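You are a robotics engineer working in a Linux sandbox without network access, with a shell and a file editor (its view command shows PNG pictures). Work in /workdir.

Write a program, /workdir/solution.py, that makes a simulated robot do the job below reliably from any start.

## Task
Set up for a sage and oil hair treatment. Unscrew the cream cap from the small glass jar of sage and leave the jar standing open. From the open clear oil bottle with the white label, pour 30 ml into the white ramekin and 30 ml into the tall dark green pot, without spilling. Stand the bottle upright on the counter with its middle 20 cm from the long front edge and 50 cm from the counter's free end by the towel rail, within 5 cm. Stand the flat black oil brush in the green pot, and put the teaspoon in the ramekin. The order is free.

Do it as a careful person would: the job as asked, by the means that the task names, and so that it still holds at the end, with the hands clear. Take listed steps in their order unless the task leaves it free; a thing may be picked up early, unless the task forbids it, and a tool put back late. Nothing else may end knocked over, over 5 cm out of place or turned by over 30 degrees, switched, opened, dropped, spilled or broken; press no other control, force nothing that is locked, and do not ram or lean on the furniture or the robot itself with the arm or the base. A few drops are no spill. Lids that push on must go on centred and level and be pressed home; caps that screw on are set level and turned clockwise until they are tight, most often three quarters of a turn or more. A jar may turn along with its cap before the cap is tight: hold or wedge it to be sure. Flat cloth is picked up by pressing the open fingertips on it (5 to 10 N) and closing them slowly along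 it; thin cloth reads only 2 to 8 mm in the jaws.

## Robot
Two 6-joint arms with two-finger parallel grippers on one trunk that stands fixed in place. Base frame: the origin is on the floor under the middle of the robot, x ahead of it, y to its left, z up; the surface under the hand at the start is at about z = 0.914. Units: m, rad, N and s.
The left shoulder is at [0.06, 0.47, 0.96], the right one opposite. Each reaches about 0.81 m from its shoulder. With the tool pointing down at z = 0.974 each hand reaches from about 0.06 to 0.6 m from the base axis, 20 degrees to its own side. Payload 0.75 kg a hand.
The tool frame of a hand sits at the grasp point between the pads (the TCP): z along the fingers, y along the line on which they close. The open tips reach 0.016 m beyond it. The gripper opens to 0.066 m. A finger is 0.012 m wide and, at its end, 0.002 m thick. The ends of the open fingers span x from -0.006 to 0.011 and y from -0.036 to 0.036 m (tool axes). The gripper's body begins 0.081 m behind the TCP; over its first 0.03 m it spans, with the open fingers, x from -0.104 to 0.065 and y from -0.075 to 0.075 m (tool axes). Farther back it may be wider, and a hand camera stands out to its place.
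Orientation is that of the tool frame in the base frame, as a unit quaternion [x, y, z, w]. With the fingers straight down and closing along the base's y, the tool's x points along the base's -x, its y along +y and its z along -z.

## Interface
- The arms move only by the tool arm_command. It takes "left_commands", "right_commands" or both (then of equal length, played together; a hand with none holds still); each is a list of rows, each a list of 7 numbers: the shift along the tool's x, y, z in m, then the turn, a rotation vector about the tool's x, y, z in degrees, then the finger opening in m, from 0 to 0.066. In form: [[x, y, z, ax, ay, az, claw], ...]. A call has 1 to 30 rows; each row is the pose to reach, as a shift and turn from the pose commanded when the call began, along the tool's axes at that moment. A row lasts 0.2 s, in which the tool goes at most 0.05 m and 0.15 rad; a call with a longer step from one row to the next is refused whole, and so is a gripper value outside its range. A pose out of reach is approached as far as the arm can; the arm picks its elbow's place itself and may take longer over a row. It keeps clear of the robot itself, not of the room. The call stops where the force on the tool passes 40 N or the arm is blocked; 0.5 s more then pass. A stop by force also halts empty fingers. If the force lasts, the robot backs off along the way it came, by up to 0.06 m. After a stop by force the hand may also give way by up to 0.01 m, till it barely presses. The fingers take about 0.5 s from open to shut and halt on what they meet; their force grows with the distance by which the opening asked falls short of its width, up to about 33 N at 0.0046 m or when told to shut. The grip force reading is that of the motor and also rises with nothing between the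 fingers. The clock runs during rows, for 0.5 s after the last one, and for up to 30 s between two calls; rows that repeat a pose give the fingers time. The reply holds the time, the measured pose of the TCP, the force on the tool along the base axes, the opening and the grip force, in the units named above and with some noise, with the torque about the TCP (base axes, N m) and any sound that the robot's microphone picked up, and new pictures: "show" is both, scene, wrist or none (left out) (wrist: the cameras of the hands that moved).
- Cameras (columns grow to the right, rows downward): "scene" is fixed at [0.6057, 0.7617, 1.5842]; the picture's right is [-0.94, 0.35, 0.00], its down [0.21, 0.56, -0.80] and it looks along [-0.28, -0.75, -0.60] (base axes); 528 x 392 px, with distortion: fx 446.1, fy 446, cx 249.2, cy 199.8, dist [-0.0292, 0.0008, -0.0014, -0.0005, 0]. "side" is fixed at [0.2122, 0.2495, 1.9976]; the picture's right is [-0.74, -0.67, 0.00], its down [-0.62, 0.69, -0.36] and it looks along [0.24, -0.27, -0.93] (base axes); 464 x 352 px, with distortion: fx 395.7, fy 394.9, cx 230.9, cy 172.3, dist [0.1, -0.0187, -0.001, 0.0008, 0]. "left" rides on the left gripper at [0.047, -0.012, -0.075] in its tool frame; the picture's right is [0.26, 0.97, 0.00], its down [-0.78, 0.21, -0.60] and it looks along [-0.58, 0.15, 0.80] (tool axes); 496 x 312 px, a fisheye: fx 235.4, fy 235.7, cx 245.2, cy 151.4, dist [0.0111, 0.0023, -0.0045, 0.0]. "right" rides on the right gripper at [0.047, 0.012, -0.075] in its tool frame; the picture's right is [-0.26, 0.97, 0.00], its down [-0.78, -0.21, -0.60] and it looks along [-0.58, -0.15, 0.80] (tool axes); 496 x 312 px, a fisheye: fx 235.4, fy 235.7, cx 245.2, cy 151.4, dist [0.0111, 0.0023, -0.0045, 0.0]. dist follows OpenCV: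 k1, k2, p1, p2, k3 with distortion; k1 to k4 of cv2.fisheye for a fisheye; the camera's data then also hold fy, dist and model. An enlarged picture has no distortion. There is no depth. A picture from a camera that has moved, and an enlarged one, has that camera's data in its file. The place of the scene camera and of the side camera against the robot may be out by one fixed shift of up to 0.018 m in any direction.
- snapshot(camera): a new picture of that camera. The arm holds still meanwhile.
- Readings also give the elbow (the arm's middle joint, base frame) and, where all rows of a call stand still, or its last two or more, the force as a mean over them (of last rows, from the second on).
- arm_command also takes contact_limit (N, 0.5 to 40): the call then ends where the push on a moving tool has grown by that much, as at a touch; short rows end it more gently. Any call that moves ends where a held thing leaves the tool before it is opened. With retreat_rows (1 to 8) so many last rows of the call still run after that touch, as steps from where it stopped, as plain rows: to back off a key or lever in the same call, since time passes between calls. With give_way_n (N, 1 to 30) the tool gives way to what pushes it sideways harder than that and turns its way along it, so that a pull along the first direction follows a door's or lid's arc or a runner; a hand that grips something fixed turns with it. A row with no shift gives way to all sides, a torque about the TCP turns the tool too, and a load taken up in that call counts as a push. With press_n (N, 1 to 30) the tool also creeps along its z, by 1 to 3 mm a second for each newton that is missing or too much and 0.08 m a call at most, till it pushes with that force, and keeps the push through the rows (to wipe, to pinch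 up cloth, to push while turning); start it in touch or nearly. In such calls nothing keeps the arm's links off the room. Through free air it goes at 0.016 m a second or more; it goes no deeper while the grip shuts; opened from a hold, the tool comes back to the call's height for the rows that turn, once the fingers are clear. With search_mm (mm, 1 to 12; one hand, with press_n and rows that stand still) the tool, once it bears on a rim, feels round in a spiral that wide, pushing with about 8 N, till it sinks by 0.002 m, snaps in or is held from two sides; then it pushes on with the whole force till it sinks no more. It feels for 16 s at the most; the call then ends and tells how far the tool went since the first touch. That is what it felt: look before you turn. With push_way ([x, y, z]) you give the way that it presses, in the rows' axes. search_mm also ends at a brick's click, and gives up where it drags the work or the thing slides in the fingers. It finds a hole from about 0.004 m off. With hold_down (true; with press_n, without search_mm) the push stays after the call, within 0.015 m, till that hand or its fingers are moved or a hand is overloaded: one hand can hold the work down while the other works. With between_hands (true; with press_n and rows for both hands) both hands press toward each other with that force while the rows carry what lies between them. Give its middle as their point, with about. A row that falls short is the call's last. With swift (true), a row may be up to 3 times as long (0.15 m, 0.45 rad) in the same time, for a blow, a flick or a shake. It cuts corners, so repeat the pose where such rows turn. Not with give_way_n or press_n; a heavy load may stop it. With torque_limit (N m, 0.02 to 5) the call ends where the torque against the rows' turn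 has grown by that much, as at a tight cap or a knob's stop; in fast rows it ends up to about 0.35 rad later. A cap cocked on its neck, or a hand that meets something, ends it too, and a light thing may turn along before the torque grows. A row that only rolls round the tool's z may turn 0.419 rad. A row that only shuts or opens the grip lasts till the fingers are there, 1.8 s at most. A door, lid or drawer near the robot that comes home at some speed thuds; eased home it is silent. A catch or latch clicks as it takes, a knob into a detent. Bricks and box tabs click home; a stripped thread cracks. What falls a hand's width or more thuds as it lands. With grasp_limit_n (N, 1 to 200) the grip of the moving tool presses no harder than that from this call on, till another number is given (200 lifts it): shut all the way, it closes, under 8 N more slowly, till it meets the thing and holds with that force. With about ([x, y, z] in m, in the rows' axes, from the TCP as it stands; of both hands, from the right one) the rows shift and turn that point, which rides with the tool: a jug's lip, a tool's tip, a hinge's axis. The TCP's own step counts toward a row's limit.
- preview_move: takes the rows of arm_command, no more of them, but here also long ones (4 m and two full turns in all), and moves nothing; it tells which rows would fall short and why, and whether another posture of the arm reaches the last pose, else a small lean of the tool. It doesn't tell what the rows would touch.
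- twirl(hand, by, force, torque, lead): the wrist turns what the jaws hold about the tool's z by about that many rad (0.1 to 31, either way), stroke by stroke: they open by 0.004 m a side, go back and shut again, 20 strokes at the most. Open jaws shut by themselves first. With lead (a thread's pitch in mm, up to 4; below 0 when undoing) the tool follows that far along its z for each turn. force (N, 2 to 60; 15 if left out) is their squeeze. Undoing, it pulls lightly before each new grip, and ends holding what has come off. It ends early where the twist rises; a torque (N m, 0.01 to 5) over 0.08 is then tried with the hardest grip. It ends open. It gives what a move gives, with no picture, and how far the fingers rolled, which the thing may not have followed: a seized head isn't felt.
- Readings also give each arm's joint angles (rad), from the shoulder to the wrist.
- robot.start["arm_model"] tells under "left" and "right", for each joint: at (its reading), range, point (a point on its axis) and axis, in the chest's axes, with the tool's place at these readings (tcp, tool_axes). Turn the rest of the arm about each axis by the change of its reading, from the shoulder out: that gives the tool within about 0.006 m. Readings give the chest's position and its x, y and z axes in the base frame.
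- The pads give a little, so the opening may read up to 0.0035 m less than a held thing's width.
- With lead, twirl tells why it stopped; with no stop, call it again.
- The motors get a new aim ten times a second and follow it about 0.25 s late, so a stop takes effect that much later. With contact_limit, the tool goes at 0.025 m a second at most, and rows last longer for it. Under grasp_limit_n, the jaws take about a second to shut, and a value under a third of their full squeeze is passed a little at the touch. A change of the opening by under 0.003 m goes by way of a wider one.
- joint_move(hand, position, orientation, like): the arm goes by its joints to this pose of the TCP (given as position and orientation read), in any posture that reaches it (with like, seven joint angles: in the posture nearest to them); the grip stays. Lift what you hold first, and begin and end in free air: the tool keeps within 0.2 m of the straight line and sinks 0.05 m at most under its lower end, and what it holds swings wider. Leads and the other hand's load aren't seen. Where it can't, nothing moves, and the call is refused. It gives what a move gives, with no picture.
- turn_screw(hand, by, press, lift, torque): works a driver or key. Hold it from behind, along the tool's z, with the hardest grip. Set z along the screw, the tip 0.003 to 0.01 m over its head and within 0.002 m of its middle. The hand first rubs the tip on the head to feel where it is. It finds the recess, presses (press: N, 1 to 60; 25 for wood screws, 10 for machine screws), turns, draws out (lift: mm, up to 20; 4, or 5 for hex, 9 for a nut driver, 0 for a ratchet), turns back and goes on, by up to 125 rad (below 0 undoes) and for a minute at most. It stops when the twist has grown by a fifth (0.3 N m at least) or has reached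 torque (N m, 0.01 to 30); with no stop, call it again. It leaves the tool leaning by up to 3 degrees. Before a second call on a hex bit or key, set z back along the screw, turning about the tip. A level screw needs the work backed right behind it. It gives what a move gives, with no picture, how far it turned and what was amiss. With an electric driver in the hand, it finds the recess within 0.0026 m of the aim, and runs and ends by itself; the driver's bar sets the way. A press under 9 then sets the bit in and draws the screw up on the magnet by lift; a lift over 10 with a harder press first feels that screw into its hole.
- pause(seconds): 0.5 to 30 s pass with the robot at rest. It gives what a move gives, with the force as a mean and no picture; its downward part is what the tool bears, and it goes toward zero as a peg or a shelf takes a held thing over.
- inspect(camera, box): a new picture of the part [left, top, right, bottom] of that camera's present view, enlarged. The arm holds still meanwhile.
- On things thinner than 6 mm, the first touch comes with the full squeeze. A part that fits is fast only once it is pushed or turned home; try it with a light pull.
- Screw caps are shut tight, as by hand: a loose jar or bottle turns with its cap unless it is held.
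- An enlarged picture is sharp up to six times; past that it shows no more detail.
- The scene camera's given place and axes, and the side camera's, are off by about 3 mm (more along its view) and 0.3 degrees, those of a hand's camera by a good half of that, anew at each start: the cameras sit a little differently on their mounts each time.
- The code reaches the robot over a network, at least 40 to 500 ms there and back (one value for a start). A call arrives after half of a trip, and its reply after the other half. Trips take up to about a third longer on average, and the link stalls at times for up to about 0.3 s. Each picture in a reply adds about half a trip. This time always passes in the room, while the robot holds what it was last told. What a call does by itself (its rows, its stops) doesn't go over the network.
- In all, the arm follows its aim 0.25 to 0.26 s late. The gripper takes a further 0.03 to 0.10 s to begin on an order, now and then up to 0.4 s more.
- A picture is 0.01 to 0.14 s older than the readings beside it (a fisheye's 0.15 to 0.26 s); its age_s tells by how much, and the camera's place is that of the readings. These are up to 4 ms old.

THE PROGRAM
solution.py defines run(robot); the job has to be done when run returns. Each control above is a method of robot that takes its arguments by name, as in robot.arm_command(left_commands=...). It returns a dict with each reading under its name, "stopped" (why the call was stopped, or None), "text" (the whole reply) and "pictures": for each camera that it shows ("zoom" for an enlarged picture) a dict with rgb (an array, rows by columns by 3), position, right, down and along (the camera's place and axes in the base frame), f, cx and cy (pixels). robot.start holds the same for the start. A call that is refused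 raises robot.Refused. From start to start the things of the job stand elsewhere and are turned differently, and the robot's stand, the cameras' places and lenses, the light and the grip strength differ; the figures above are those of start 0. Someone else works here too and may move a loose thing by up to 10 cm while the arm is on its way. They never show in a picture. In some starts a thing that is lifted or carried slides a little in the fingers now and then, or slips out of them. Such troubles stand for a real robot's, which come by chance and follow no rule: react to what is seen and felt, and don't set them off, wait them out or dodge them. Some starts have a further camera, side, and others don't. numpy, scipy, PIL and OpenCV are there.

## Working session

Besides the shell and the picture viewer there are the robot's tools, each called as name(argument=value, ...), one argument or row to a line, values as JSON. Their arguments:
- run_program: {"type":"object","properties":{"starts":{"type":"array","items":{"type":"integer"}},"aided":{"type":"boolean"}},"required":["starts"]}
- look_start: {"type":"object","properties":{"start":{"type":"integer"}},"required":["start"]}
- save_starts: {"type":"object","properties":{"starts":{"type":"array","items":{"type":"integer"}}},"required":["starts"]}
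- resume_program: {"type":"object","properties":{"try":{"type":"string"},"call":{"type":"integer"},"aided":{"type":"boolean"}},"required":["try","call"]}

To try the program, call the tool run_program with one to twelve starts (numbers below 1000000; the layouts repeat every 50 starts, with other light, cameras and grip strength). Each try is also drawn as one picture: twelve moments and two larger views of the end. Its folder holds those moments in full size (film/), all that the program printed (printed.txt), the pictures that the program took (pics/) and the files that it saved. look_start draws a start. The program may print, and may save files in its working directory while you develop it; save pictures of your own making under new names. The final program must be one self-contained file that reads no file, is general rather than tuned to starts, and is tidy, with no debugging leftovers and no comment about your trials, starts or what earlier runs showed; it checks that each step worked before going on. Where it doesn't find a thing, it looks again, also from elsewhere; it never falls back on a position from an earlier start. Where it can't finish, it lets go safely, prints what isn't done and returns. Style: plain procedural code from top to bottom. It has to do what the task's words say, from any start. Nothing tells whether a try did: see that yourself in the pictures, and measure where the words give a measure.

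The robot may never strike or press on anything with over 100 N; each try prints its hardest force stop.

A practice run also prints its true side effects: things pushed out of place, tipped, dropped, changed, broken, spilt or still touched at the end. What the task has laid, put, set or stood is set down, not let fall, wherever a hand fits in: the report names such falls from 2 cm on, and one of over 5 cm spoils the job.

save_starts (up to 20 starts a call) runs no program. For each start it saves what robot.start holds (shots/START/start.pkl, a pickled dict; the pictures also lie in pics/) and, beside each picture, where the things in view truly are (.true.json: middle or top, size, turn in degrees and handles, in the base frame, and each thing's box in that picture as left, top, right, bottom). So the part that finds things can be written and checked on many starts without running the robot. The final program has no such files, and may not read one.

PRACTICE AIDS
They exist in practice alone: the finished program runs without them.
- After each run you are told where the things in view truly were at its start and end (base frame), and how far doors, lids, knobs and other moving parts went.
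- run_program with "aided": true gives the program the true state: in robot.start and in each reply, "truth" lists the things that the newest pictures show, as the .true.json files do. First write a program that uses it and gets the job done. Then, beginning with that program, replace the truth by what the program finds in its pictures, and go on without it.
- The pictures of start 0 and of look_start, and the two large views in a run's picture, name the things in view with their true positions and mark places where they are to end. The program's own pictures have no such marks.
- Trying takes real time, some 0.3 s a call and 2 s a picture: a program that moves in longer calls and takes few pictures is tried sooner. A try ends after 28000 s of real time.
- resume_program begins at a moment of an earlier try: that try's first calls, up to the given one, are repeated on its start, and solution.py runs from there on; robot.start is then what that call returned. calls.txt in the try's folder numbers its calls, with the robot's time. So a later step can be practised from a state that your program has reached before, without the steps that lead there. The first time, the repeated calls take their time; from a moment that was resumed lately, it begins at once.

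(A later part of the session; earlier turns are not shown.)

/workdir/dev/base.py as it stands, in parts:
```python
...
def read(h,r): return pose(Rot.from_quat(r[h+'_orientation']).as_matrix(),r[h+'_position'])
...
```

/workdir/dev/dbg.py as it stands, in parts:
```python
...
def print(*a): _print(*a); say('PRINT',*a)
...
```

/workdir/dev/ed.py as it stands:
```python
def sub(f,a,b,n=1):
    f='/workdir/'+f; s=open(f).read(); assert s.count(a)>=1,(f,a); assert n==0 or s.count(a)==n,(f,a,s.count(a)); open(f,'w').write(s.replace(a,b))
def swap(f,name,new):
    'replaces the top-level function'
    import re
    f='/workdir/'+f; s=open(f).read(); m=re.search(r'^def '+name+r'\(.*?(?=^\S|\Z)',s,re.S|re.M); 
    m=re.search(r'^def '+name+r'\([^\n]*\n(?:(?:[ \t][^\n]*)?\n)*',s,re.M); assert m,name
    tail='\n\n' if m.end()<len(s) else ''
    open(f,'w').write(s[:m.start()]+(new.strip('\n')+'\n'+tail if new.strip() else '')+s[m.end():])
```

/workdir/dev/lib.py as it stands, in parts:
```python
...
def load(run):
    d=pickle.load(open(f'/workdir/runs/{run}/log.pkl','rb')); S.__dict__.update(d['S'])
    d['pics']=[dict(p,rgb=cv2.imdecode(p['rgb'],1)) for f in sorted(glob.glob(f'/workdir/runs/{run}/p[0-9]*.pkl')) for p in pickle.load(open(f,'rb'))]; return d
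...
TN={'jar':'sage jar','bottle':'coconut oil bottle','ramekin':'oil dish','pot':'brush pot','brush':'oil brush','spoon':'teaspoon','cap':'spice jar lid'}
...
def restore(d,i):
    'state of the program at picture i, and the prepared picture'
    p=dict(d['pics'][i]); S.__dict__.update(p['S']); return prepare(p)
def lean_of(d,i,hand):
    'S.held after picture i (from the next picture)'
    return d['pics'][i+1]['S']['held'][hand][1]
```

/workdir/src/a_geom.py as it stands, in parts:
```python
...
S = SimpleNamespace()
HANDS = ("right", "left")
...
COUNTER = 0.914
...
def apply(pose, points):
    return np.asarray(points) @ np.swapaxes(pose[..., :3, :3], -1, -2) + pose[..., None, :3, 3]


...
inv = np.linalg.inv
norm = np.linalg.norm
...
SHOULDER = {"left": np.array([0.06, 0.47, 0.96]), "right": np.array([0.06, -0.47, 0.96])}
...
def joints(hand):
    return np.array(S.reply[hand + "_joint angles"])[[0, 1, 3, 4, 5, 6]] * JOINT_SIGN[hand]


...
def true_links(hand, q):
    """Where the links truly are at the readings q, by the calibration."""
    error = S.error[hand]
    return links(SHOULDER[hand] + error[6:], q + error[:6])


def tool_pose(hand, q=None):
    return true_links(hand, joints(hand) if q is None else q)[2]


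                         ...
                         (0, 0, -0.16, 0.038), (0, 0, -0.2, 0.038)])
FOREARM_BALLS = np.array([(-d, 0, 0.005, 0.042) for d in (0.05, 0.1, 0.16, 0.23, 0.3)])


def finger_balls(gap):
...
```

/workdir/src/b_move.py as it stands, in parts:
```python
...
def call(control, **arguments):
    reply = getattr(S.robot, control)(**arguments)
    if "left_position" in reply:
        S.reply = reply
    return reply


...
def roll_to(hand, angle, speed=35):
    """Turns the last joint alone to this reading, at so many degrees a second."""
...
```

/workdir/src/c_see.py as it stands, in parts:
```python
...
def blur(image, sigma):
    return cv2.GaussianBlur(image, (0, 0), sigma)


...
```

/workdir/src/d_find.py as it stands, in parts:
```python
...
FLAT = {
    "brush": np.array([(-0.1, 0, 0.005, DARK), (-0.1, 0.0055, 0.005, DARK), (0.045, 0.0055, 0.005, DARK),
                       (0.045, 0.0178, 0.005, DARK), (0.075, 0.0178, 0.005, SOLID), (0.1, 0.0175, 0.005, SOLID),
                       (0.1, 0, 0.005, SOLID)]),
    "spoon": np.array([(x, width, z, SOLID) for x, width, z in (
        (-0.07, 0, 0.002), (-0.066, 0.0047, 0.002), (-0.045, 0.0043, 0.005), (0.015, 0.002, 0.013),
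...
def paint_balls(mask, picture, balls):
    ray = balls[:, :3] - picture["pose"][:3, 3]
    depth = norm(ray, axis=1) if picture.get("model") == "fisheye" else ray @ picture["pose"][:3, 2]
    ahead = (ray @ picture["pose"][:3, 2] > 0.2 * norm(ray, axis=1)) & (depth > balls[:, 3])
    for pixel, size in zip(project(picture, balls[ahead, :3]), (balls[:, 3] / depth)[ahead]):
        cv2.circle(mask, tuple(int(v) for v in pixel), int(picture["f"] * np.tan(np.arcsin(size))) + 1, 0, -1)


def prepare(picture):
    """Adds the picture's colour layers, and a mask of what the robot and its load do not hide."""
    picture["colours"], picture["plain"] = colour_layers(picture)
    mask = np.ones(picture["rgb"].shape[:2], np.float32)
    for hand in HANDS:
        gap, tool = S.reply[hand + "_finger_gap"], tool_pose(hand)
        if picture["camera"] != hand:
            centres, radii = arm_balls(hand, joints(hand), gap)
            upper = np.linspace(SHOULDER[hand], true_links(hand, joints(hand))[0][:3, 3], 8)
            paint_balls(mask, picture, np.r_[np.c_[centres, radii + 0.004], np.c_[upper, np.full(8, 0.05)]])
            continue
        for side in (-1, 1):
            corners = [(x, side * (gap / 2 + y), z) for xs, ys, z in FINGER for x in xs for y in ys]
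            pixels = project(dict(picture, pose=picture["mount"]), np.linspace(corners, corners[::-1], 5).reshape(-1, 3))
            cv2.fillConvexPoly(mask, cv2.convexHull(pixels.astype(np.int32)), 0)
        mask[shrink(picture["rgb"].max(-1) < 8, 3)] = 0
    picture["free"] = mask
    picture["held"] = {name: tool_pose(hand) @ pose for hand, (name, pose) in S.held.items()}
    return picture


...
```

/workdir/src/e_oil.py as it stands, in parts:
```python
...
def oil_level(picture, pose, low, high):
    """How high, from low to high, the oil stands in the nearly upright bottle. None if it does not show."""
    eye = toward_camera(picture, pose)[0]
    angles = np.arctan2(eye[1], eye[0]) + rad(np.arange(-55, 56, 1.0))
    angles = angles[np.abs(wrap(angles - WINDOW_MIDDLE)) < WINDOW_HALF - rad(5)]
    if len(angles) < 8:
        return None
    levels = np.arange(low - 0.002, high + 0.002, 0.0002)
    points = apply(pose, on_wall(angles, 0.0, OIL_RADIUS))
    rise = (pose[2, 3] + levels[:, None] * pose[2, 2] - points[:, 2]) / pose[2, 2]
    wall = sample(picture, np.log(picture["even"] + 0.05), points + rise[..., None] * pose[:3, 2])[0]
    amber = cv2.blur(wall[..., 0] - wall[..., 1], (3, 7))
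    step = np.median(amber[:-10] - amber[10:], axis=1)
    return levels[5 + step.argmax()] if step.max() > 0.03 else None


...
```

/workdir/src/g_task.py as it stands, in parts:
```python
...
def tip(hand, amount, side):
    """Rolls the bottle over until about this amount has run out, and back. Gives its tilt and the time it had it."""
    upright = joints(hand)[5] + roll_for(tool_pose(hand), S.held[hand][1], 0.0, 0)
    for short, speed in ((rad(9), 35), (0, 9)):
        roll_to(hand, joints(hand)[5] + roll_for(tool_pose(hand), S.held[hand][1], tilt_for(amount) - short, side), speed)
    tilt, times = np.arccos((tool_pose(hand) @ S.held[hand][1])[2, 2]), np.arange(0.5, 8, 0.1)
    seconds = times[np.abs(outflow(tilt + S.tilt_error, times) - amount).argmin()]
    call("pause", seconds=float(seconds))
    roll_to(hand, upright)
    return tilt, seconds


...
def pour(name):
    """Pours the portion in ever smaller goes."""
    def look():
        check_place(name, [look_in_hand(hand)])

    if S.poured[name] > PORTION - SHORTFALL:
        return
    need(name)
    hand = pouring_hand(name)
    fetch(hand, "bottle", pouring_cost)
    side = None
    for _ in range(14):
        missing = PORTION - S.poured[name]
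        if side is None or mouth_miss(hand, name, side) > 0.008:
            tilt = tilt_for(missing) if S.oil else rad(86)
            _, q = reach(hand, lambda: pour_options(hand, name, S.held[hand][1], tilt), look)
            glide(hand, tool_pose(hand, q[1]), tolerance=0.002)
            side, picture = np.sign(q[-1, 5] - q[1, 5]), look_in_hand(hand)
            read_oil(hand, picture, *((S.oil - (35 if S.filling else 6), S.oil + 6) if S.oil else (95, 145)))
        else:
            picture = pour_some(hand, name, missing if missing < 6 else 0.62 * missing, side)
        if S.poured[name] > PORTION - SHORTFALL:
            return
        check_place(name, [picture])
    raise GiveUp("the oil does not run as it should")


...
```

View /workdir/v/a.png

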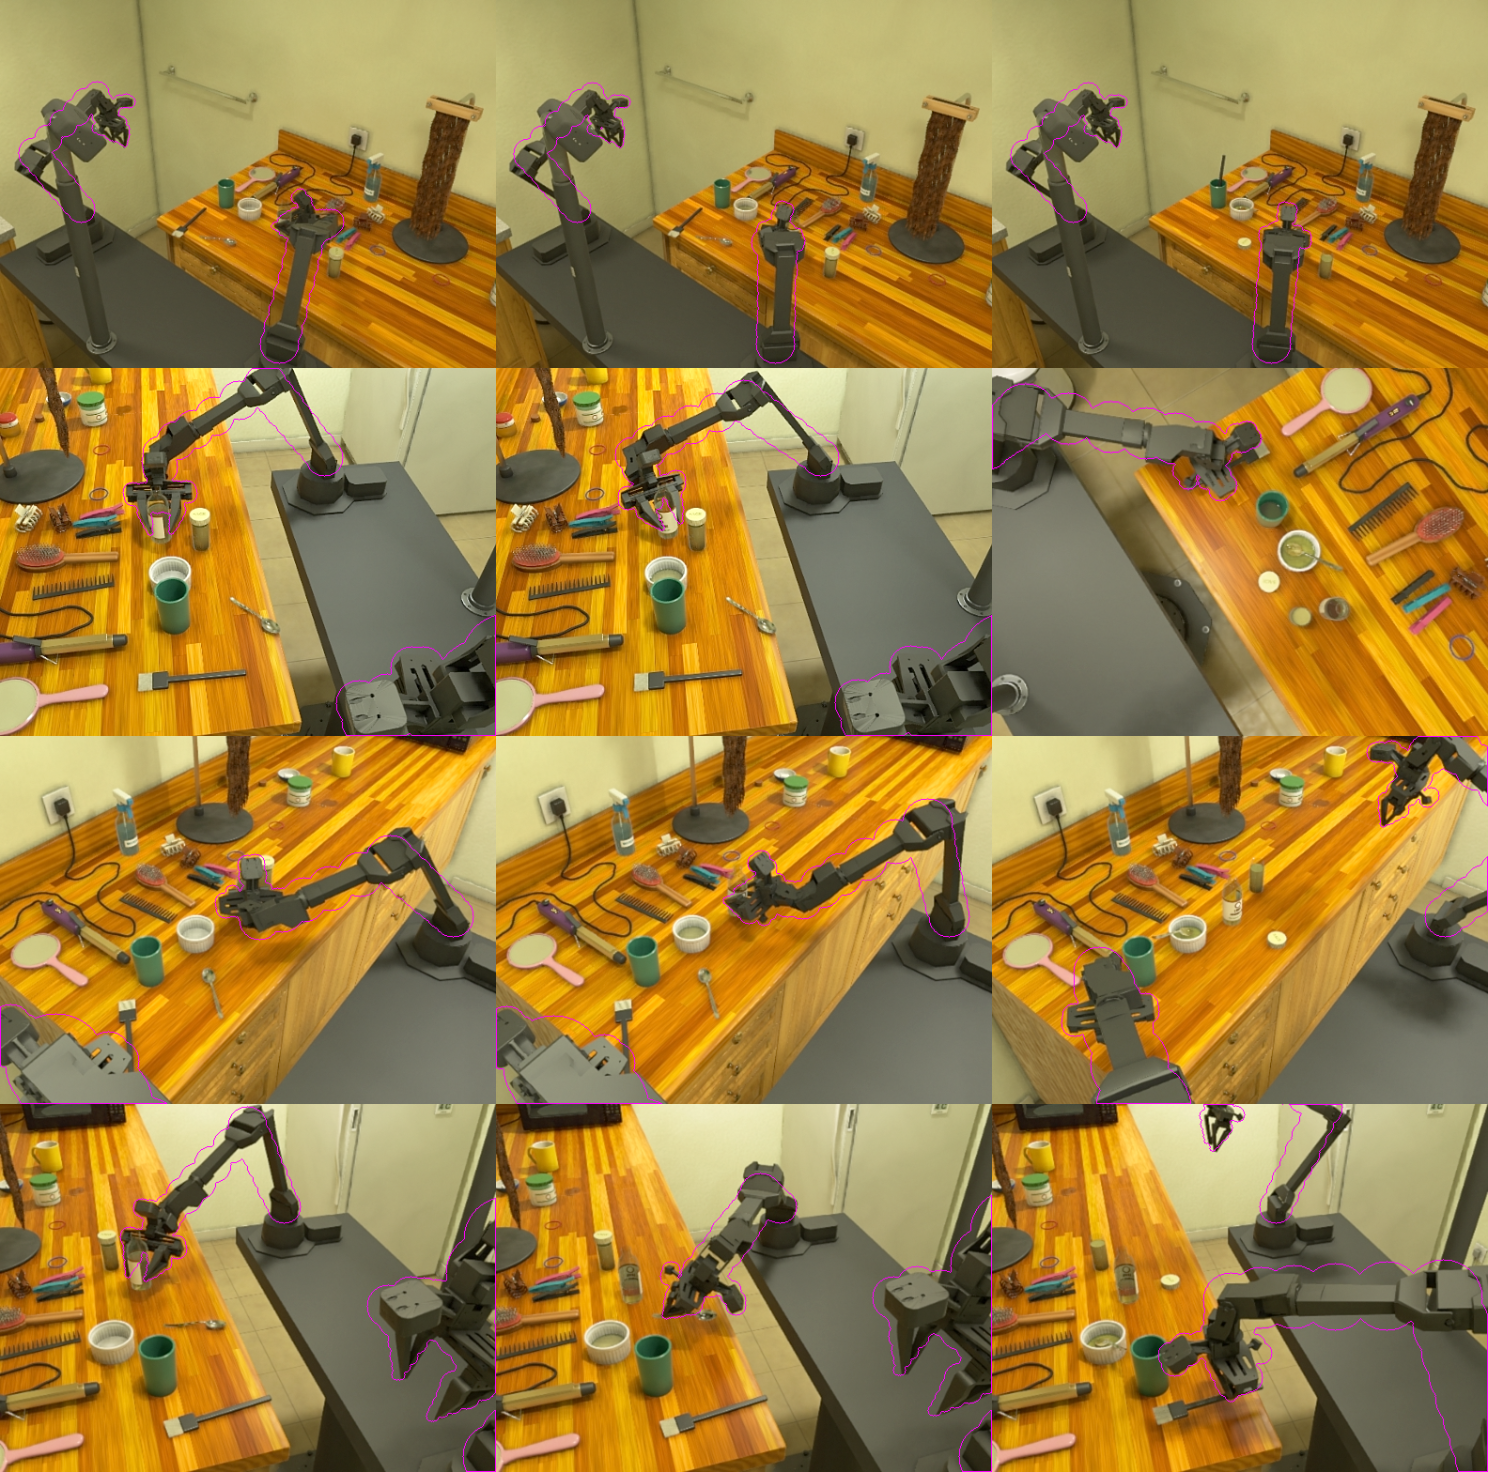

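```bash
cd /workdir && cat > /tmp/e5.py <<'E'
exec(open('/workdir/dev/ed.py').read())
sub('src/d_find.py','''            upper = np.linspace(SHOULDER[hand], true_links(hand, joints(hand))[0][:3, 3], 8)
            paint_balls(mask, picture, np.r_[np.c_[centres, radii + 0.004], np.c_[upper, np.full(8, 0.05)]])
''','''            upper = apply(true_links(hand, joints(hand))[0], UPPER_ARM_BALLS[:, :3])
            paint_balls(mask, picture, np.r_[np.c_[centres, radii + 0.004], np.c_[upper, UPPER_ARM_BALLS[:, 3]]])
''')
sub('src/a_geom.py','''(0.05, 0.1, 0.16, 0.23, 0.3)])
''','''(0.05, 0.1, 0.16, 0.23, 0.3)])
UPPER_ARM_BALLS = np.array([(0, 0, 0, 0.068), (-0.05, 0, 0, 0.068)] + [(-0.06, 0, -0.04 * k, 0.045) for k in range(1, 9)])
''')
sub('src/e_oil.py','''    amber = cv2.blur(wall[..., 0] - wall[..., 1], (3, 7))
    step = np.median(amber[:-10] - amber[10:], axis=1)
    return levels[5 + step.argmax()] if step.max() > 0.03 else None
''','''    # The oil is more amber than what shows above it, except for the label's brown band, which is much darker.
    for sign in (wall[..., 0] - wall[..., 1], 0.1 * wall[..., 1]):
        sign = cv2.blur(sign, (3, 7))
        step = np.median(sign[:-10] - sign[10:], axis=1)
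        if step.max() > 0.03:
            return levels[5 + step.argmax()]
    return None
''')
sub('src/g_task.py','''    roll_to(hand, upright)
    return tilt, seconds''','''    roll_to(hand, upright)
    call("pause", seconds=2.0)
    return tilt, seconds''')
sub('src/g_task.py','missing if missing < 6 else','missing if missing < 4.5 else')
sub('src/g_task.py','for _ in range(14):','for _ in range(16):')
E
python3 /tmp/e5.py; cat > dev/slips.py <<'E'
exec(open('/workdir/dev/lib.py').read())
for run in sorted(os.listdir('/workdir/runs')):
    if run[:3]<sys.argv[1] or not os.path.exists(f'/workdir/runs/{run}/log.pkl'): continue
    d=load(run); out=[]; ref={}
    for n,l in enumerate(d['log']):
        r=l['r']
        if 'left_position' not in r: continue
        S.reply=r; tr={t['name']:t for t in r.get('truth') or []}
        for h in HANDS:
            if r[h+'_finger_gap']>.02 or r[h+'_finger_gap']<.002: 
                if h in ref: k,a,b,m=ref.pop(h); out.append(f"{k}@{m} {np.round(a*1e3).astype(int).tolist()}->{np.round((b-a)*1e3).astype(int).tolist()}")
                continue
            for k in FLAT:
                if TN[k] in tr:
                    T=tool_pose(h); loc=apply(inv(T),[tr[TN[k]]['centre']])[0]
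                    if norm(loc)<.11 and abs(loc[1])<.015 and T[2,3]>COUNTER+.035:
                        if h not in ref: ref[h]=[k,loc,loc,n]
                        elif T[2,3]>COUNTER+(.22 if k=='brush' else .09): ref[h][2]=loc
    print(run,*out)
E
python3 dev/slips.py 012; python3 - <<'E'
exec(open('/workdir/dev/lib.py').read())
for run,i,lo,hi in(('015_start24',50,.0529,.0645),('015_start28',37,.0549,.0662)):
    d=load(run); p=restore(d,i); h=p['camera']; print(oil_level(p,tool_pose(h)@lean_of(d,i,h),lo,hi))
E
grep LEVEL runs/015_start24/trace.txt | sed -n 5p;  grep LEVEL runs/015_start28/trace.txt | sed -n 4p
```

```text
012_start16 spoon@191 [-41, 2, -8]->[1, 3, 1] brush@358 [31, 2, 7]->[5, 1, 3]
012_start26 spoon@283 [-35, 11, 5]->[9, -8, 5]
012_start39 spoon@203 [-45, -5, -7]->[-1, 3, 2] brush@358 [-38, -2, 17]->[-4, 2, 0]
012_start48 spoon@190 [-30, -1, -3]->[0, 5, -2] brush@366 [-37, -3, 13]->[-3, 3, 4]
012_start5 spoon@205 [-39, 5, 14]->[5, -9, 3] brush@362 [35, 0, 5]->[10, 0, 2]
012_start7 spoon@229 [-34, 2, 12]->[0, 0, 0] brush@369 [-35, 0, 10]->[-8, -1, 1]
013_start17
013_start18
013_start19
013_start20
013_start21
013_start23
014_start26 spoon@169 [-34, 11, -3]->[3, -1, 2] brush@339 [0, 10, 14]->[0, 0, 0]
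014_start33 spoon@57 [-33, 2, 4]->[-2, -4, 4] brush@233 [-33, 0, 10]->[-4, 1, -4]
014_start39 spoon@247 [-4, 3, 19]->[0, -1, 0] brush@429 [-37, -2, 15]->[-2, 3, 1]
014_start43 spoon@224 [-36, -8, -8]->[0, 2, -4] brush@412 [-31, -7, 12]->[-5, -5, -1]
014_start48 spoon@282 [-28, -1, -1]->[1, 5, -2] brush@477 [-31, -4, 12]->[-3, 3, 4]
014_start7 spoon@251 [-28, 2, -1]->[-3, -1, 1] brush@415 [-32, 2, 8]->[-7, -1, 2]
015_start24 spoon@244 [-32, -2, 20]->[-2, 3, 1] brush@431 [-42, -5, 15]->[1, 5, 2]
015_start25 spoon@153 [-39, -2, 28]->[2, 0, 2] brush@339 [-36, -2, 11]->[0, -1, 5]
015_start27 spoon@226 [-35, -3, 19]->[-3, 2, 2] brush@405 [-37, -3, 14]->[-1, 4, 6]
015_start28 spoon@279 [-29, -2, 19]->[-8, 7, -4] brush@461 [-37, -4, 13]->[0, 1, -4]
015_start33 spoon@215 [-46, 2, 0]->[-2, -1, 4] brush@412 [-58, 1, 3]->[-7, 1, 22]
015_start39 spoon@223 [-46, -4, -8]->[0, 0, 0] spoon@257 [-31, -4, -13]->[0, 0, 0] spoon@301 [42, 4, 12]->[-2, -4, 2] brush@473 [-35, -4, 16]->[-1, 3, -1]
None
None
[167 p66 t271] LEVEL 0.0615 0.0419 0.067 window 68.5
[122 p57 t185] LEVEL 0.0609 0.0435 0.0686 window 78.2
```

```bash
cd /workdir && wc -l src/*.py && cat src/a_geom.py src/b_move.py
```

```text
  298 src/a_geom.py
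  157 src/b_move.py
  236 src/c_see.py
  328 src/d_find.py
  172 src/e_oil.py
  194 src/f_look.py
  533 src/g_task.py
 1918 total
"""Sets up a sage and oil hair treatment with two arms."""
from types import SimpleNamespace

import cv2
import numpy as np
from scipy.optimize import least_squares
from scipy.sparse.csgraph import dijkstra
from scipy.spatial.transform import Rotation

S = SimpleNamespace()
HANDS = ("right", "left")
OTHER = {"right": "left", "left": "right"}
VESSELS = ("ramekin", "pot")
COUNTER = 0.914
OPEN = 0.066
UP = np.array([0.0, 0.0, 1.0])


class GiveUp(Exception):
    """A step cannot be finished."""


# ---------------------------------------------------------------- geometry

def spin(axis, angle):
    """Poses that turn by the given angles about the x (0), y (1) or z (2) axis."""
    angle = np.asarray(angle, float)
    out = np.zeros(angle.shape + (4, 4))
    i, j = (axis + 1) % 3, (axis + 2) % 3
    out[..., axis, axis] = out[..., 3, 3] = 1
    out[..., i, i] = out[..., j, j] = np.cos(angle)
    out[..., j, i] = np.sin(angle)
    out[..., i, j] = -np.sin(angle)
    return out


def shift(x, y=None, z=None):
    vector = np.asarray(x, float) if y is None else np.stack(np.broadcast_arrays(x, y, z), -1)
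    out = np.zeros(vector.shape[:-1] + (4, 4)) + np.eye(4)
    out[..., :3, 3] = vector
    return out


def twist(vector):
    """The pose with this shift (first three numbers) and rotation vector (last three)."""
    out = shift(vector[:3])
    out[:3, :3] = Rotation.from_rotvec(vector[3:]).as_matrix()
    return out


def untwist(pose):
    return np.r_[pose[:3, 3], Rotation.from_matrix(pose[:3, :3]).as_rotvec()]


def apply(pose, points):
    return np.asarray(points) @ np.swapaxes(pose[..., :3, :3], -1, -2) + pose[..., None, :3, 3]


def combos(*values):
    return [v.ravel() for v in np.meshgrid(*values, indexing="ij")]


def wrap(angle):
    return (angle + np.pi) % (2 * np.pi) - np.pi


inv = np.linalg.inv
norm = np.linalg.norm
rad = np.radians
LEVEL_TOOL = spin(1, np.pi / 2)


def aim(yaw, pitch, roll=0.0):
    """Tool orientation: heading, pitch below the horizon and roll about the fingers."""
    return spin(2, yaw) @ spin(1, pitch) @ spin(0, roll) @ LEVEL_TOOL


# ---------------------------------------------------------------- arm model

SHOULDER = {"left": np.array([0.06, 0.47, 0.96]), "right": np.array([0.06, -0.47, 0.96])}
JOINT_SIGN = {"left": np.array([-1, 1, 1, -1, 1, -1]), "right": np.ones(6)}
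UPPER_ARM, FOREARM, HAND_LENGTH = (0.0596, 0.0, 0.3), 0.3, 0.1997
LOWEST = np.array([-3.05, -1.81, 0.04, -3.05, -1.83, -3.05])
HIGHEST = np.array([3.05, 1.22, 3.10, 3.05, 2.19, 3.05])
READY = rad([0, -35, 100, 0, 100, 0])


def links(origin, q):
    """Poses of the elbow, the wrist and the tool at the joint angles q."""
    q = np.asarray(q)
    elbow = shift(origin) @ spin(2, q[..., 0]) @ spin(1, q[..., 1]) @ shift(UPPER_ARM)
    wrist = elbow @ spin(1, q[..., 2] - np.pi / 2) @ shift(FOREARM, 0, 0) @ spin(0, q[..., 3])
    tool = wrist @ spin(1, q[..., 4]) @ spin(0, q[..., 5]) @ shift(HAND_LENGTH, 0, 0) @ LEVEL_TOOL
    return elbow, wrist, tool


def solve_links(origin, pose):
    """Both wrist postures (first axis) that give the tool poses; NaN where out of reach."""
    w = pose[..., :3, 3] - HAND_LENGTH * pose[..., :3, 2] - origin
    a, b, d = norm(UPPER_ARM), FOREARM, norm(w, axis=-1)
    with np.errstate(invalid="ignore"):
        rise = np.arctan2(w[..., 2], norm(w[..., :2], axis=-1)) + np.arccos((a * a + d * d - b * b) / (2 * a * d))
        dip = np.pi - np.arccos((a * a + b * b - d * d) / (2 * a * b)) - rise
    q1 = np.arctan2(w[..., 1], w[..., 0])
    q2 = np.pi / 2 - rise - np.arctan2(UPPER_ARM[0], UPPER_ARM[2])
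    rest = spin(1, -dip) @ spin(2, -q1) @ pose @ LEVEL_TOOL.T
    bend = np.arccos(np.clip(rest[..., 0, 0], -1, 1))
    return np.stack([np.stack([q1, q2, dip - q2 + np.pi / 2, np.arctan2(s * rest[..., 1, 0], -s * rest[..., 2, 0]),
                               s * bend, np.arctan2(s * rest[..., 0, 1], s * rest[..., 0, 2])], -1) for s in (1, -1)])


def joints(hand):
    return np.array(S.reply[hand + "_joint angles"])[[0, 1, 3, 4, 5, 6]] * JOINT_SIGN[hand]


def read_pose(hand):
    pose = shift(S.reply[hand + "_position"])
    pose[:3, :3] = Rotation.from_quat(S.reply[hand + "_orientation"]).as_matrix()
    return pose


def true_links(hand, q):
    """Where the links truly are at the readings q, by the calibration."""
    error = S.error[hand]
    return links(SHOULDER[hand] + error[6:], q + error[:6])


def tool_pose(hand, q=None):
    return true_links(hand, joints(hand) if q is None else q)[2]


def postures(hand, pose):
    """The readings, for both wrist postures, at which the tool truly has these poses."""
    error = S.error[hand]
    return solve_links(SHOULDER[hand] + error[6:], pose) - error[:6]


def nearest(options, like):
    return options[np.nan_to_num(np.abs(options - like).sum(-1), nan=99).argmin()]


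def within_limits(q, margin=rad(5)):
    return ((q > LOWEST + margin) & (q < HIGHEST - margin)).all(-1) & (q[..., 2] > rad(20) + margin)


def strain(q):
    """How awkward postures are: stretched, close to a joint's end or with a straight wrist."""
    near_end = np.maximum(0, 1 - np.minimum(q - LOWEST, HIGHEST - q) / rad(25))
    stretched = np.maximum(0, (rad(50) - q[..., 2]) / rad(20))
    straight = np.maximum(0, 1 - np.abs(q[..., 4]) / rad(22))
    cost = (near_end ** 2).sum(-1) + stretched ** 2 + 2 * straight ** 2 + 0.2 * np.maximum(0, np.abs(q[..., 3]) - 1.6)
    return np.where(within_limits(q), cost, np.inf)


# ---------------------------------------------------------------- room to move

BODY_BALLS = np.array([(x, y, -0.088, 0.019) for x in (-0.007, 0.007) for y in np.linspace(-0.062, 0.062, 6)]
                      + [(0.052, y, -0.082, 0.014) for y in (-0.012, 0.012)]
                      + [(x, y, z, 0.017) for x, z in ((-0.098, -0.11), (-0.075, -0.123)) for y in (-0.009, 0.009)]
                      + [(0.005, 0, -0.11, 0.028), (-0.025, 0, -0.115, 0.026), (-0.05, 0, -0.125, 0.018),
                         (0, 0, -0.16, 0.038), (0, 0, -0.2, 0.038)])
FOREARM_BALLS = np.array([(-d, 0, 0.005, 0.042) for d in (0.05, 0.1, 0.16, 0.23, 0.3)])
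UPPER_ARM_BALLS = np.array([(0, 0, 0, 0.068), (-0.05, 0, 0, 0.068)] + [(-0.06, 0, -0.04 * k, 0.045) for k in range(1, 9)])


def finger_balls(gap):
    """Balls (x, y, z, radius in the tool frame) that cover the fingers."""
    stations = ((0.014, 0.002, 0.0, 0.002), (0.002, 0.005, 0.001, 0.004), (-0.012, 0.008, 0.002, 0.007),
                (-0.03, 0.013, 0.003, 0.011), (-0.05, 0.019, 0.005, 0.013), (-0.068, 0.009, 0.005, 0.013))
    return np.array([(0.001 + x, side * (gap / 2 + inner + radius), z, radius) for side in (-1, 1)
                     for z, half_width, inner, radius in stations for x in (-half_width, half_width)])


def arm_balls(hand, q, gap, load=None):
    """Centres and radii of the balls that cover the forearm, the hand and its load (name, pose in the tool)."""
    _, wrist, tool = true_links(hand, q)
    balls = np.vstack([BODY_BALLS, finger_balls(gap)] + ([placed_balls(*load)] if load else []))
    centres = np.concatenate([apply(wrist, FOREARM_BALLS[:, :3]), apply(tool, balls[:, :3])], -2)
    return centres, np.r_[FOREARM_BALLS[:, 3], balls[:, 3]]


def room_clearance(centres, radii, excused):
    """The least distance of the balls from the counter, the things on it and the clutter at its back.

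    `excused` tells, for a thing or the counter, which of the balls may touch it.
    """
    x, y, z = np.moveaxis(centres - COUNTER * UP, -1, 0)
    free = np.minimum(np.minimum(S.edge + 0.43 - x, np.maximum(S.edge + 0.31 - x, z - 0.04)), z + 0.04)
    free = np.minimum(free, np.maximum(z, np.maximum(S.edge - x, y - S.end)) + excused.get("counter", 0))
    for name in S.place:
        for px, py, radius, top in posts(name):
            side, over = np.hypot(x - px, y - py) - radius, z - top
            distance = np.hypot(np.maximum(side, 0), np.maximum(over, 0)) + np.minimum(np.maximum(side, over), 0)
            free = np.minimum(free, distance + excused.get(name, 0))
    return (free - radii).min(-1)


def clearance(hand, q, gap, load=None, touch=()):
    """The room round the arm at the readings q. Its load may touch what `touch` names; its fingers too, but no vessel."""
    centres, radii = arm_balls(hand, q, gap, load)
    past_body = np.arange(len(radii)) - len(FOREARM_BALLS) - len(BODY_BALLS)
    free = room_clearance(centres, radii, {name: past_body >= (name in VESSELS) * len(finger_balls(gap)) for name in touch})
    others, other_radii = arm_balls(OTHER[hand], joints(OTHER[hand]), OPEN)
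    for other, radius in zip(others[::3], other_radii[::3]):
        free = np.minimum(free, (norm(centres - other, axis=-1) - radii).min(-1) - radius - 0.015)
    return free


def rate_postures(hand, poses, gap, load=None, touch=()):
    """The cost of each option, which is a run of tool poses, in both wrist postures, and the readings for them."""
    q = postures(hand, poses)
    cost = strain(q).max(-1) + 4 * np.maximum(0, np.abs(np.diff(q, axis=-2)).max((-1, -2), initial=0) - 0.6)
    cost += 0.05 * np.abs(q[..., 0, :] - joints(hand)).sum(-1)
    usable = cost < 10
    room = clearance(hand, q[usable], gap, load, touch).min(-1)
    cost[usable] += np.where(room > 0.002, (np.maximum(0, 0.025 - room) / 0.01) ** 2, np.inf)
    cost[~usable] = np.inf
    return cost, q


def cheaper(cost, q):
    return cost.min(0), np.where((cost[0] <= cost[1])[:, None, None], q[0], q[1])


def rate(*arguments):
    return cheaper(*rate_postures(*arguments))


def between(qa, qb, step=0.04):
    """Postures from qa to qb. While the wrist passes through straight, the other joints rest."""
    corners = [qa, qb]
    if qa[4] * qb[4] < 0:
        middle = qa + (qb - qa) * qa[4] / (qa[4] - qb[4])
        corners[1:1] = [middle + np.eye(6)[4] * np.clip(q[4], -0.25, 0.25) for q in (qa, qb)]
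    return np.vstack([np.linspace(a, b, int(np.abs(b - a) @ [1, 1, 1, 0.5, 0.5, 0.3] / step) + 2)
                      for a, b in zip(corners, corners[1:])])


def find_route(hand, start, goal, gap, load=None, margin=0.025):
    """Joint waypoints from start to goal that keep clear of the room and keep a round load nearly upright."""
    upright = load[1][:3, 2] if load and load[0] in ROUND else None
    ends = np.array([start, goal])
    end_poses = tool_pose(hand, ends)
    end_room = clearance(hand, ends, gap, load)

    def fits(q):
        poses = tool_pose(hand, q)
        away = norm(poses[:, None, :3, 3] - end_poses[:, :3, 3], axis=-1)
        need = np.minimum(margin, (end_room - 0.003 + 0.15 * away).min(-1))
        good = (clearance(hand, q, gap, load) > need) & (q[:, 2] > min(rad(32), ends[:, 2].min()) - 0.01)
        if upright is not None:
            good &= poses[:, 2, :3] @ upright > min(np.cos(rad(30)), (end_poses[:, 2, :3] @ upright).min() - 0.05)
        return good

    if fits(between(start, goal)).all():
        return [goal]
    random = np.random.default_rng(0)
    for count, spread in ((150, 0.04), (300, 0.07), (600, 0.1)):
        mix = np.clip(random.uniform(-0.3, 1.3, (count, 1)), 0, 1)
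        poses = tool_pose(hand, start + (mix if upright is None else mix.round()) * (goal - start))
        places = end_poses[0, :3, 3] + mix * (end_poses[1, :3, 3] - end_poses[0, :3, 3])
        places += random.normal(0, spread, (count, 3)) * [1, 1, 0] + random.uniform(0, 3 * spread, (count, 1)) * UP
        poses = spin(2, random.normal(0, 8 * spread, count)) @ poses @ spin(1, random.normal(0, 0.15, count))
        poses[:, :3, 3] = places
        nodes = postures(hand, poses).reshape(-1, 6)
        nodes = nodes[within_limits(nodes) & (np.abs(nodes[:, 4]) > 0.25)]
        nodes = np.vstack([ends, nodes[fits(nodes)]])
        cost = norm((nodes[:, None] - nodes) * [1, 1, 1, 0.4, 0.5, 0.25], axis=-1) + 0.08
        checked = set()
        for _ in range(3 * count):
            lengths, before = dijkstra(cost, indices=0, return_predecessors=True)
            if np.isinf(lengths[1]):
                break
            route = [1]
            while route[0]:
                route.insert(0, before[route[0]])
            for a, b in zip(route, route[1:]):
                if (a, b) not in checked and not fits(between(nodes[a], nodes[b])).all():
                    cost[a, b] = cost[b, a] = np.inf
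                    break
                checked.add((a, b))
            else:
                return list(nodes[route[1:]])
    return None


def straight(hand, q, pose, step=0.006):
    """Joint waypoints that take the tool from the readings q along a straight line to the pose."""
    first = tool_pose(hand, q)
    change = untwist(inv(first) @ pose)
    count = int(max(norm(change[:3]) / step, norm(change[3:]) / (8 * step))) + 1
    path = []
    for k in range(1, count + 1):
        q = nearest(postures(hand, first @ twist(change * k / count)), q)
        if not within_limits(q, 0):
            raise GiveUp("a straight move is out of reach")
        path.append(q)
    return path


# ---------------------------------------------------------------- moving

DEAD_BAND = rad([0.1, 0.8, 0.45, 0.05, 0.15, 0.1])


def call(control, **arguments):
    reply = getattr(S.robot, control)(**arguments)
    if "left_position" in reply:
        S.reply = reply
    return reply


def sag(q):
    """How far the joints rest from their command under the arm's own weight."""
    elbow, wrist, _ = links(np.zeros(3), q)
    reach = norm(elbow[:2, 3]) * np.sign(q[1] + 0.2) + 0.9 * norm(wrist[:2, 3])
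    return rad([0, 1.9 * reach, 0.1, 0, 0.4 * np.cos(q[1] + q[2] + q[4] - np.pi / 2), 0])


def restart_command(hand):
    """The robot has made the measured pose its commanded one."""
    S.command[hand] = joints(hand)
    S.pull[hand] = np.clip(sag(joints(hand)) / DEAD_BAND, -1, 1)


def send(hand, commands, claw, **options):
    """Sends joint commands as tool rows. Tells whether they all ran as asked."""
    S.claw[hand] = claw
    poses = [links(SHOULDER[hand], S.command[hand])[2]]
    rows = []
    for command in commands:
        last = rows[-1] if rows else S.command[hand]
        change = untwist(inv(poses[-1]) @ links(SHOULDER[hand], command)[2])
        for part in np.linspace(last, command, int(max(norm(change[:3]) / 0.042, norm(change[3:]) / 0.125)) + 2)[1:]:
            rows.append(part)
            poses.append(links(SHOULDER[hand], part)[2])
    for first in range(0, len(rows), 30):
        steps = [untwist(inv(poses[first]) @ pose) for pose in poses[first + 1:first + 31]]
        for last, step in zip(steps, steps[1:]):
            if last[3:] @ step[3:] < -1:
                step[3:] *= 1 - 2 * np.pi / norm(step[3:])
        table = [[*map(float, step[:3]), *map(float, np.degrees(step[3:])), float(claw)] for step in steps]
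        reply = call("arm_command", **{hand + "_commands": table}, **options)
        if reply["stopped"] or "out of reach" in reply["text"]:
            restart_command(hand)
            return False
        S.command[hand] = rows[first + len(steps) - 1]
    return True


def follow(hand, path, claw=None, **options):
    """Leads the joints through the readings in path, making up for their sag and friction."""
    here = joints(hand)
    lead = S.command[hand] - here + sag(here) - S.pull[hand] * DEAD_BAND
    commands = []
    for q in [here] * (len(path) > 1) + list(path):
        step = (path[0] if q is here else q) - here
        S.pull[hand] = np.where(np.abs(step) > rad(0.03), np.sign(step), S.pull[hand])
        commands.append(q + lead - sag(q) + S.pull[hand] * DEAD_BAND)
        here = q
    return send(hand, commands, S.claw[hand] if claw is None else claw, **options)


def settle(hand, goal, tolerance=0.0012, rounds=6):
    """Corrects the joints until the tool is where the readings `goal` put it."""
    for _ in range(rounds):
        here = joints(hand)
        miss = untwist(inv(tool_pose(hand, goal)) @ tool_pose(hand))
        if norm(miss[:3]) < tolerance and norm(miss[3:]) < 6 * tolerance:
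            return True
        wanted = np.where(np.abs(goal - here) > tolerance * np.array([1, 1, 1.3, 2.5, 2.5, 2.5]), goal, here)
        follow(hand, [wanted])
        stuck = (wanted != here) & (np.abs(joints(hand) - here) < 0.3 * np.abs(wanted - here))
        S.pull[hand] = S.pull[hand] * np.where(stuck, 0.7, 1)
    return norm(untwist(inv(tool_pose(hand, goal)) @ tool_pose(hand))[:3]) < 4 * tolerance


def paced(hand, start, route, speed):
    """The route as one posture per row, at about this tool speed and eased at its ends."""
    fine = np.vstack([between(a, b, 0.01) for a, b in zip([start] + route, route)])
    poses = tool_pose(hand, fine)
    turns = norm(np.diff(poses[:, :3, :3], axis=0), axis=(1, 2)) / np.sqrt(2)
    effort = np.maximum.reduce([norm(np.diff(poses[:, :3, 3], axis=0), axis=1), 0.3 * turns,
                                0.2 * np.abs(np.diff(fine, axis=0)).max(1)])
    along = np.r_[0, np.cumsum(effort + 1e-9)]
    count = int(along[-1] / (0.2 * speed)) + 3
    pace = np.minimum(np.minimum(np.arange(1, count + 1), np.arange(count, 0, -1)), 3)
    marks = along[-1] * np.cumsum(pace) / pace.sum()
    return list(np.stack([np.interp(marks, along, column) for column in fine.T], -1))


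def travel(hand, goal, claw=None, tolerance=0.004):
    """Takes the arm through free space to the readings `goal`."""
    gap = S.reply[hand + "_finger_gap"] if claw is None else claw
    load = S.held.get(hand)
    for attempt in range(4):
        route = find_route(hand, joints(hand), goal, gap, load)
        if route is None:
            raise GiveUp(f"the {hand} arm finds no free way")
        done = follow(hand, paced(hand, joints(hand), route, (0.13 if load else 0.18) / (1 + attempt)), claw)
        check_grip(hand)
        if done:
            settle(hand, goal, tolerance)
            if np.abs(joints(hand) - goal).max() < rad(6):
                return
    raise GiveUp(f"the {hand} arm is held up")


def glide(hand, pose, step=0.008, tolerance=0.0015, rounds=6):
    """Moves the tool in a straight line to the pose."""
    for _ in range(3):
        path = straight(hand, joints(hand), pose, step)
        done = follow(hand, path)
        check_grip(hand)
        if done:
            return settle(hand, path[-1], tolerance, rounds)
    return False


def touch_down(hand, pose):
    """Lowers the tool from just above the pose in small steps, until something bears it."""
    glide(hand, shift(0, 0, 0.01) @ pose, step=0.004, rounds=3)
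    stalls = 0
    for _ in range(12):
        before = tool_pose(hand)
        follow(hand, straight(hand, joints(hand), shift(0, 0, -0.003) @ before))
        height = tool_pose(hand)[2, 3]
        stalls = stalls + 1 if before[2, 3] - height < 0.001 else 0
        if stalls > 2 or (stalls and S.reply[hand + "_contact_force"][2] > 11) or height < pose[2, 3] - 0.012:
            return


def roll_to(hand, angle, speed=35):
    """Turns the last joint alone to this reading, at so many degrees a second."""
    for _ in range(3):
        here = joints(hand)
        steps = np.linspace(0, angle - here[5], int(abs(angle - here[5]) / rad(speed) / 0.2) + 2)[1:]
        done = follow(hand, list(here + np.outer(steps, np.eye(6)[5])))
        check_grip(hand)
        if done:
            return


def fingers(hand, claw):
    for _ in range(3):
        if send(hand, [S.command[hand]] * 2, claw):
            break
    return S.reply[hand + "_finger_gap"]


def check_grip(hand):
    if hand in S.held and S.reply[hand + "_finger_gap"] < 0.35 * WIDTH[S.held[hand][0]]:
        name, grip = S.held.pop(hand)
        S.lost[name] = tool_pose(hand) @ grip
        raise GiveUp(f"the {name} slipped out of the fingers")
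```

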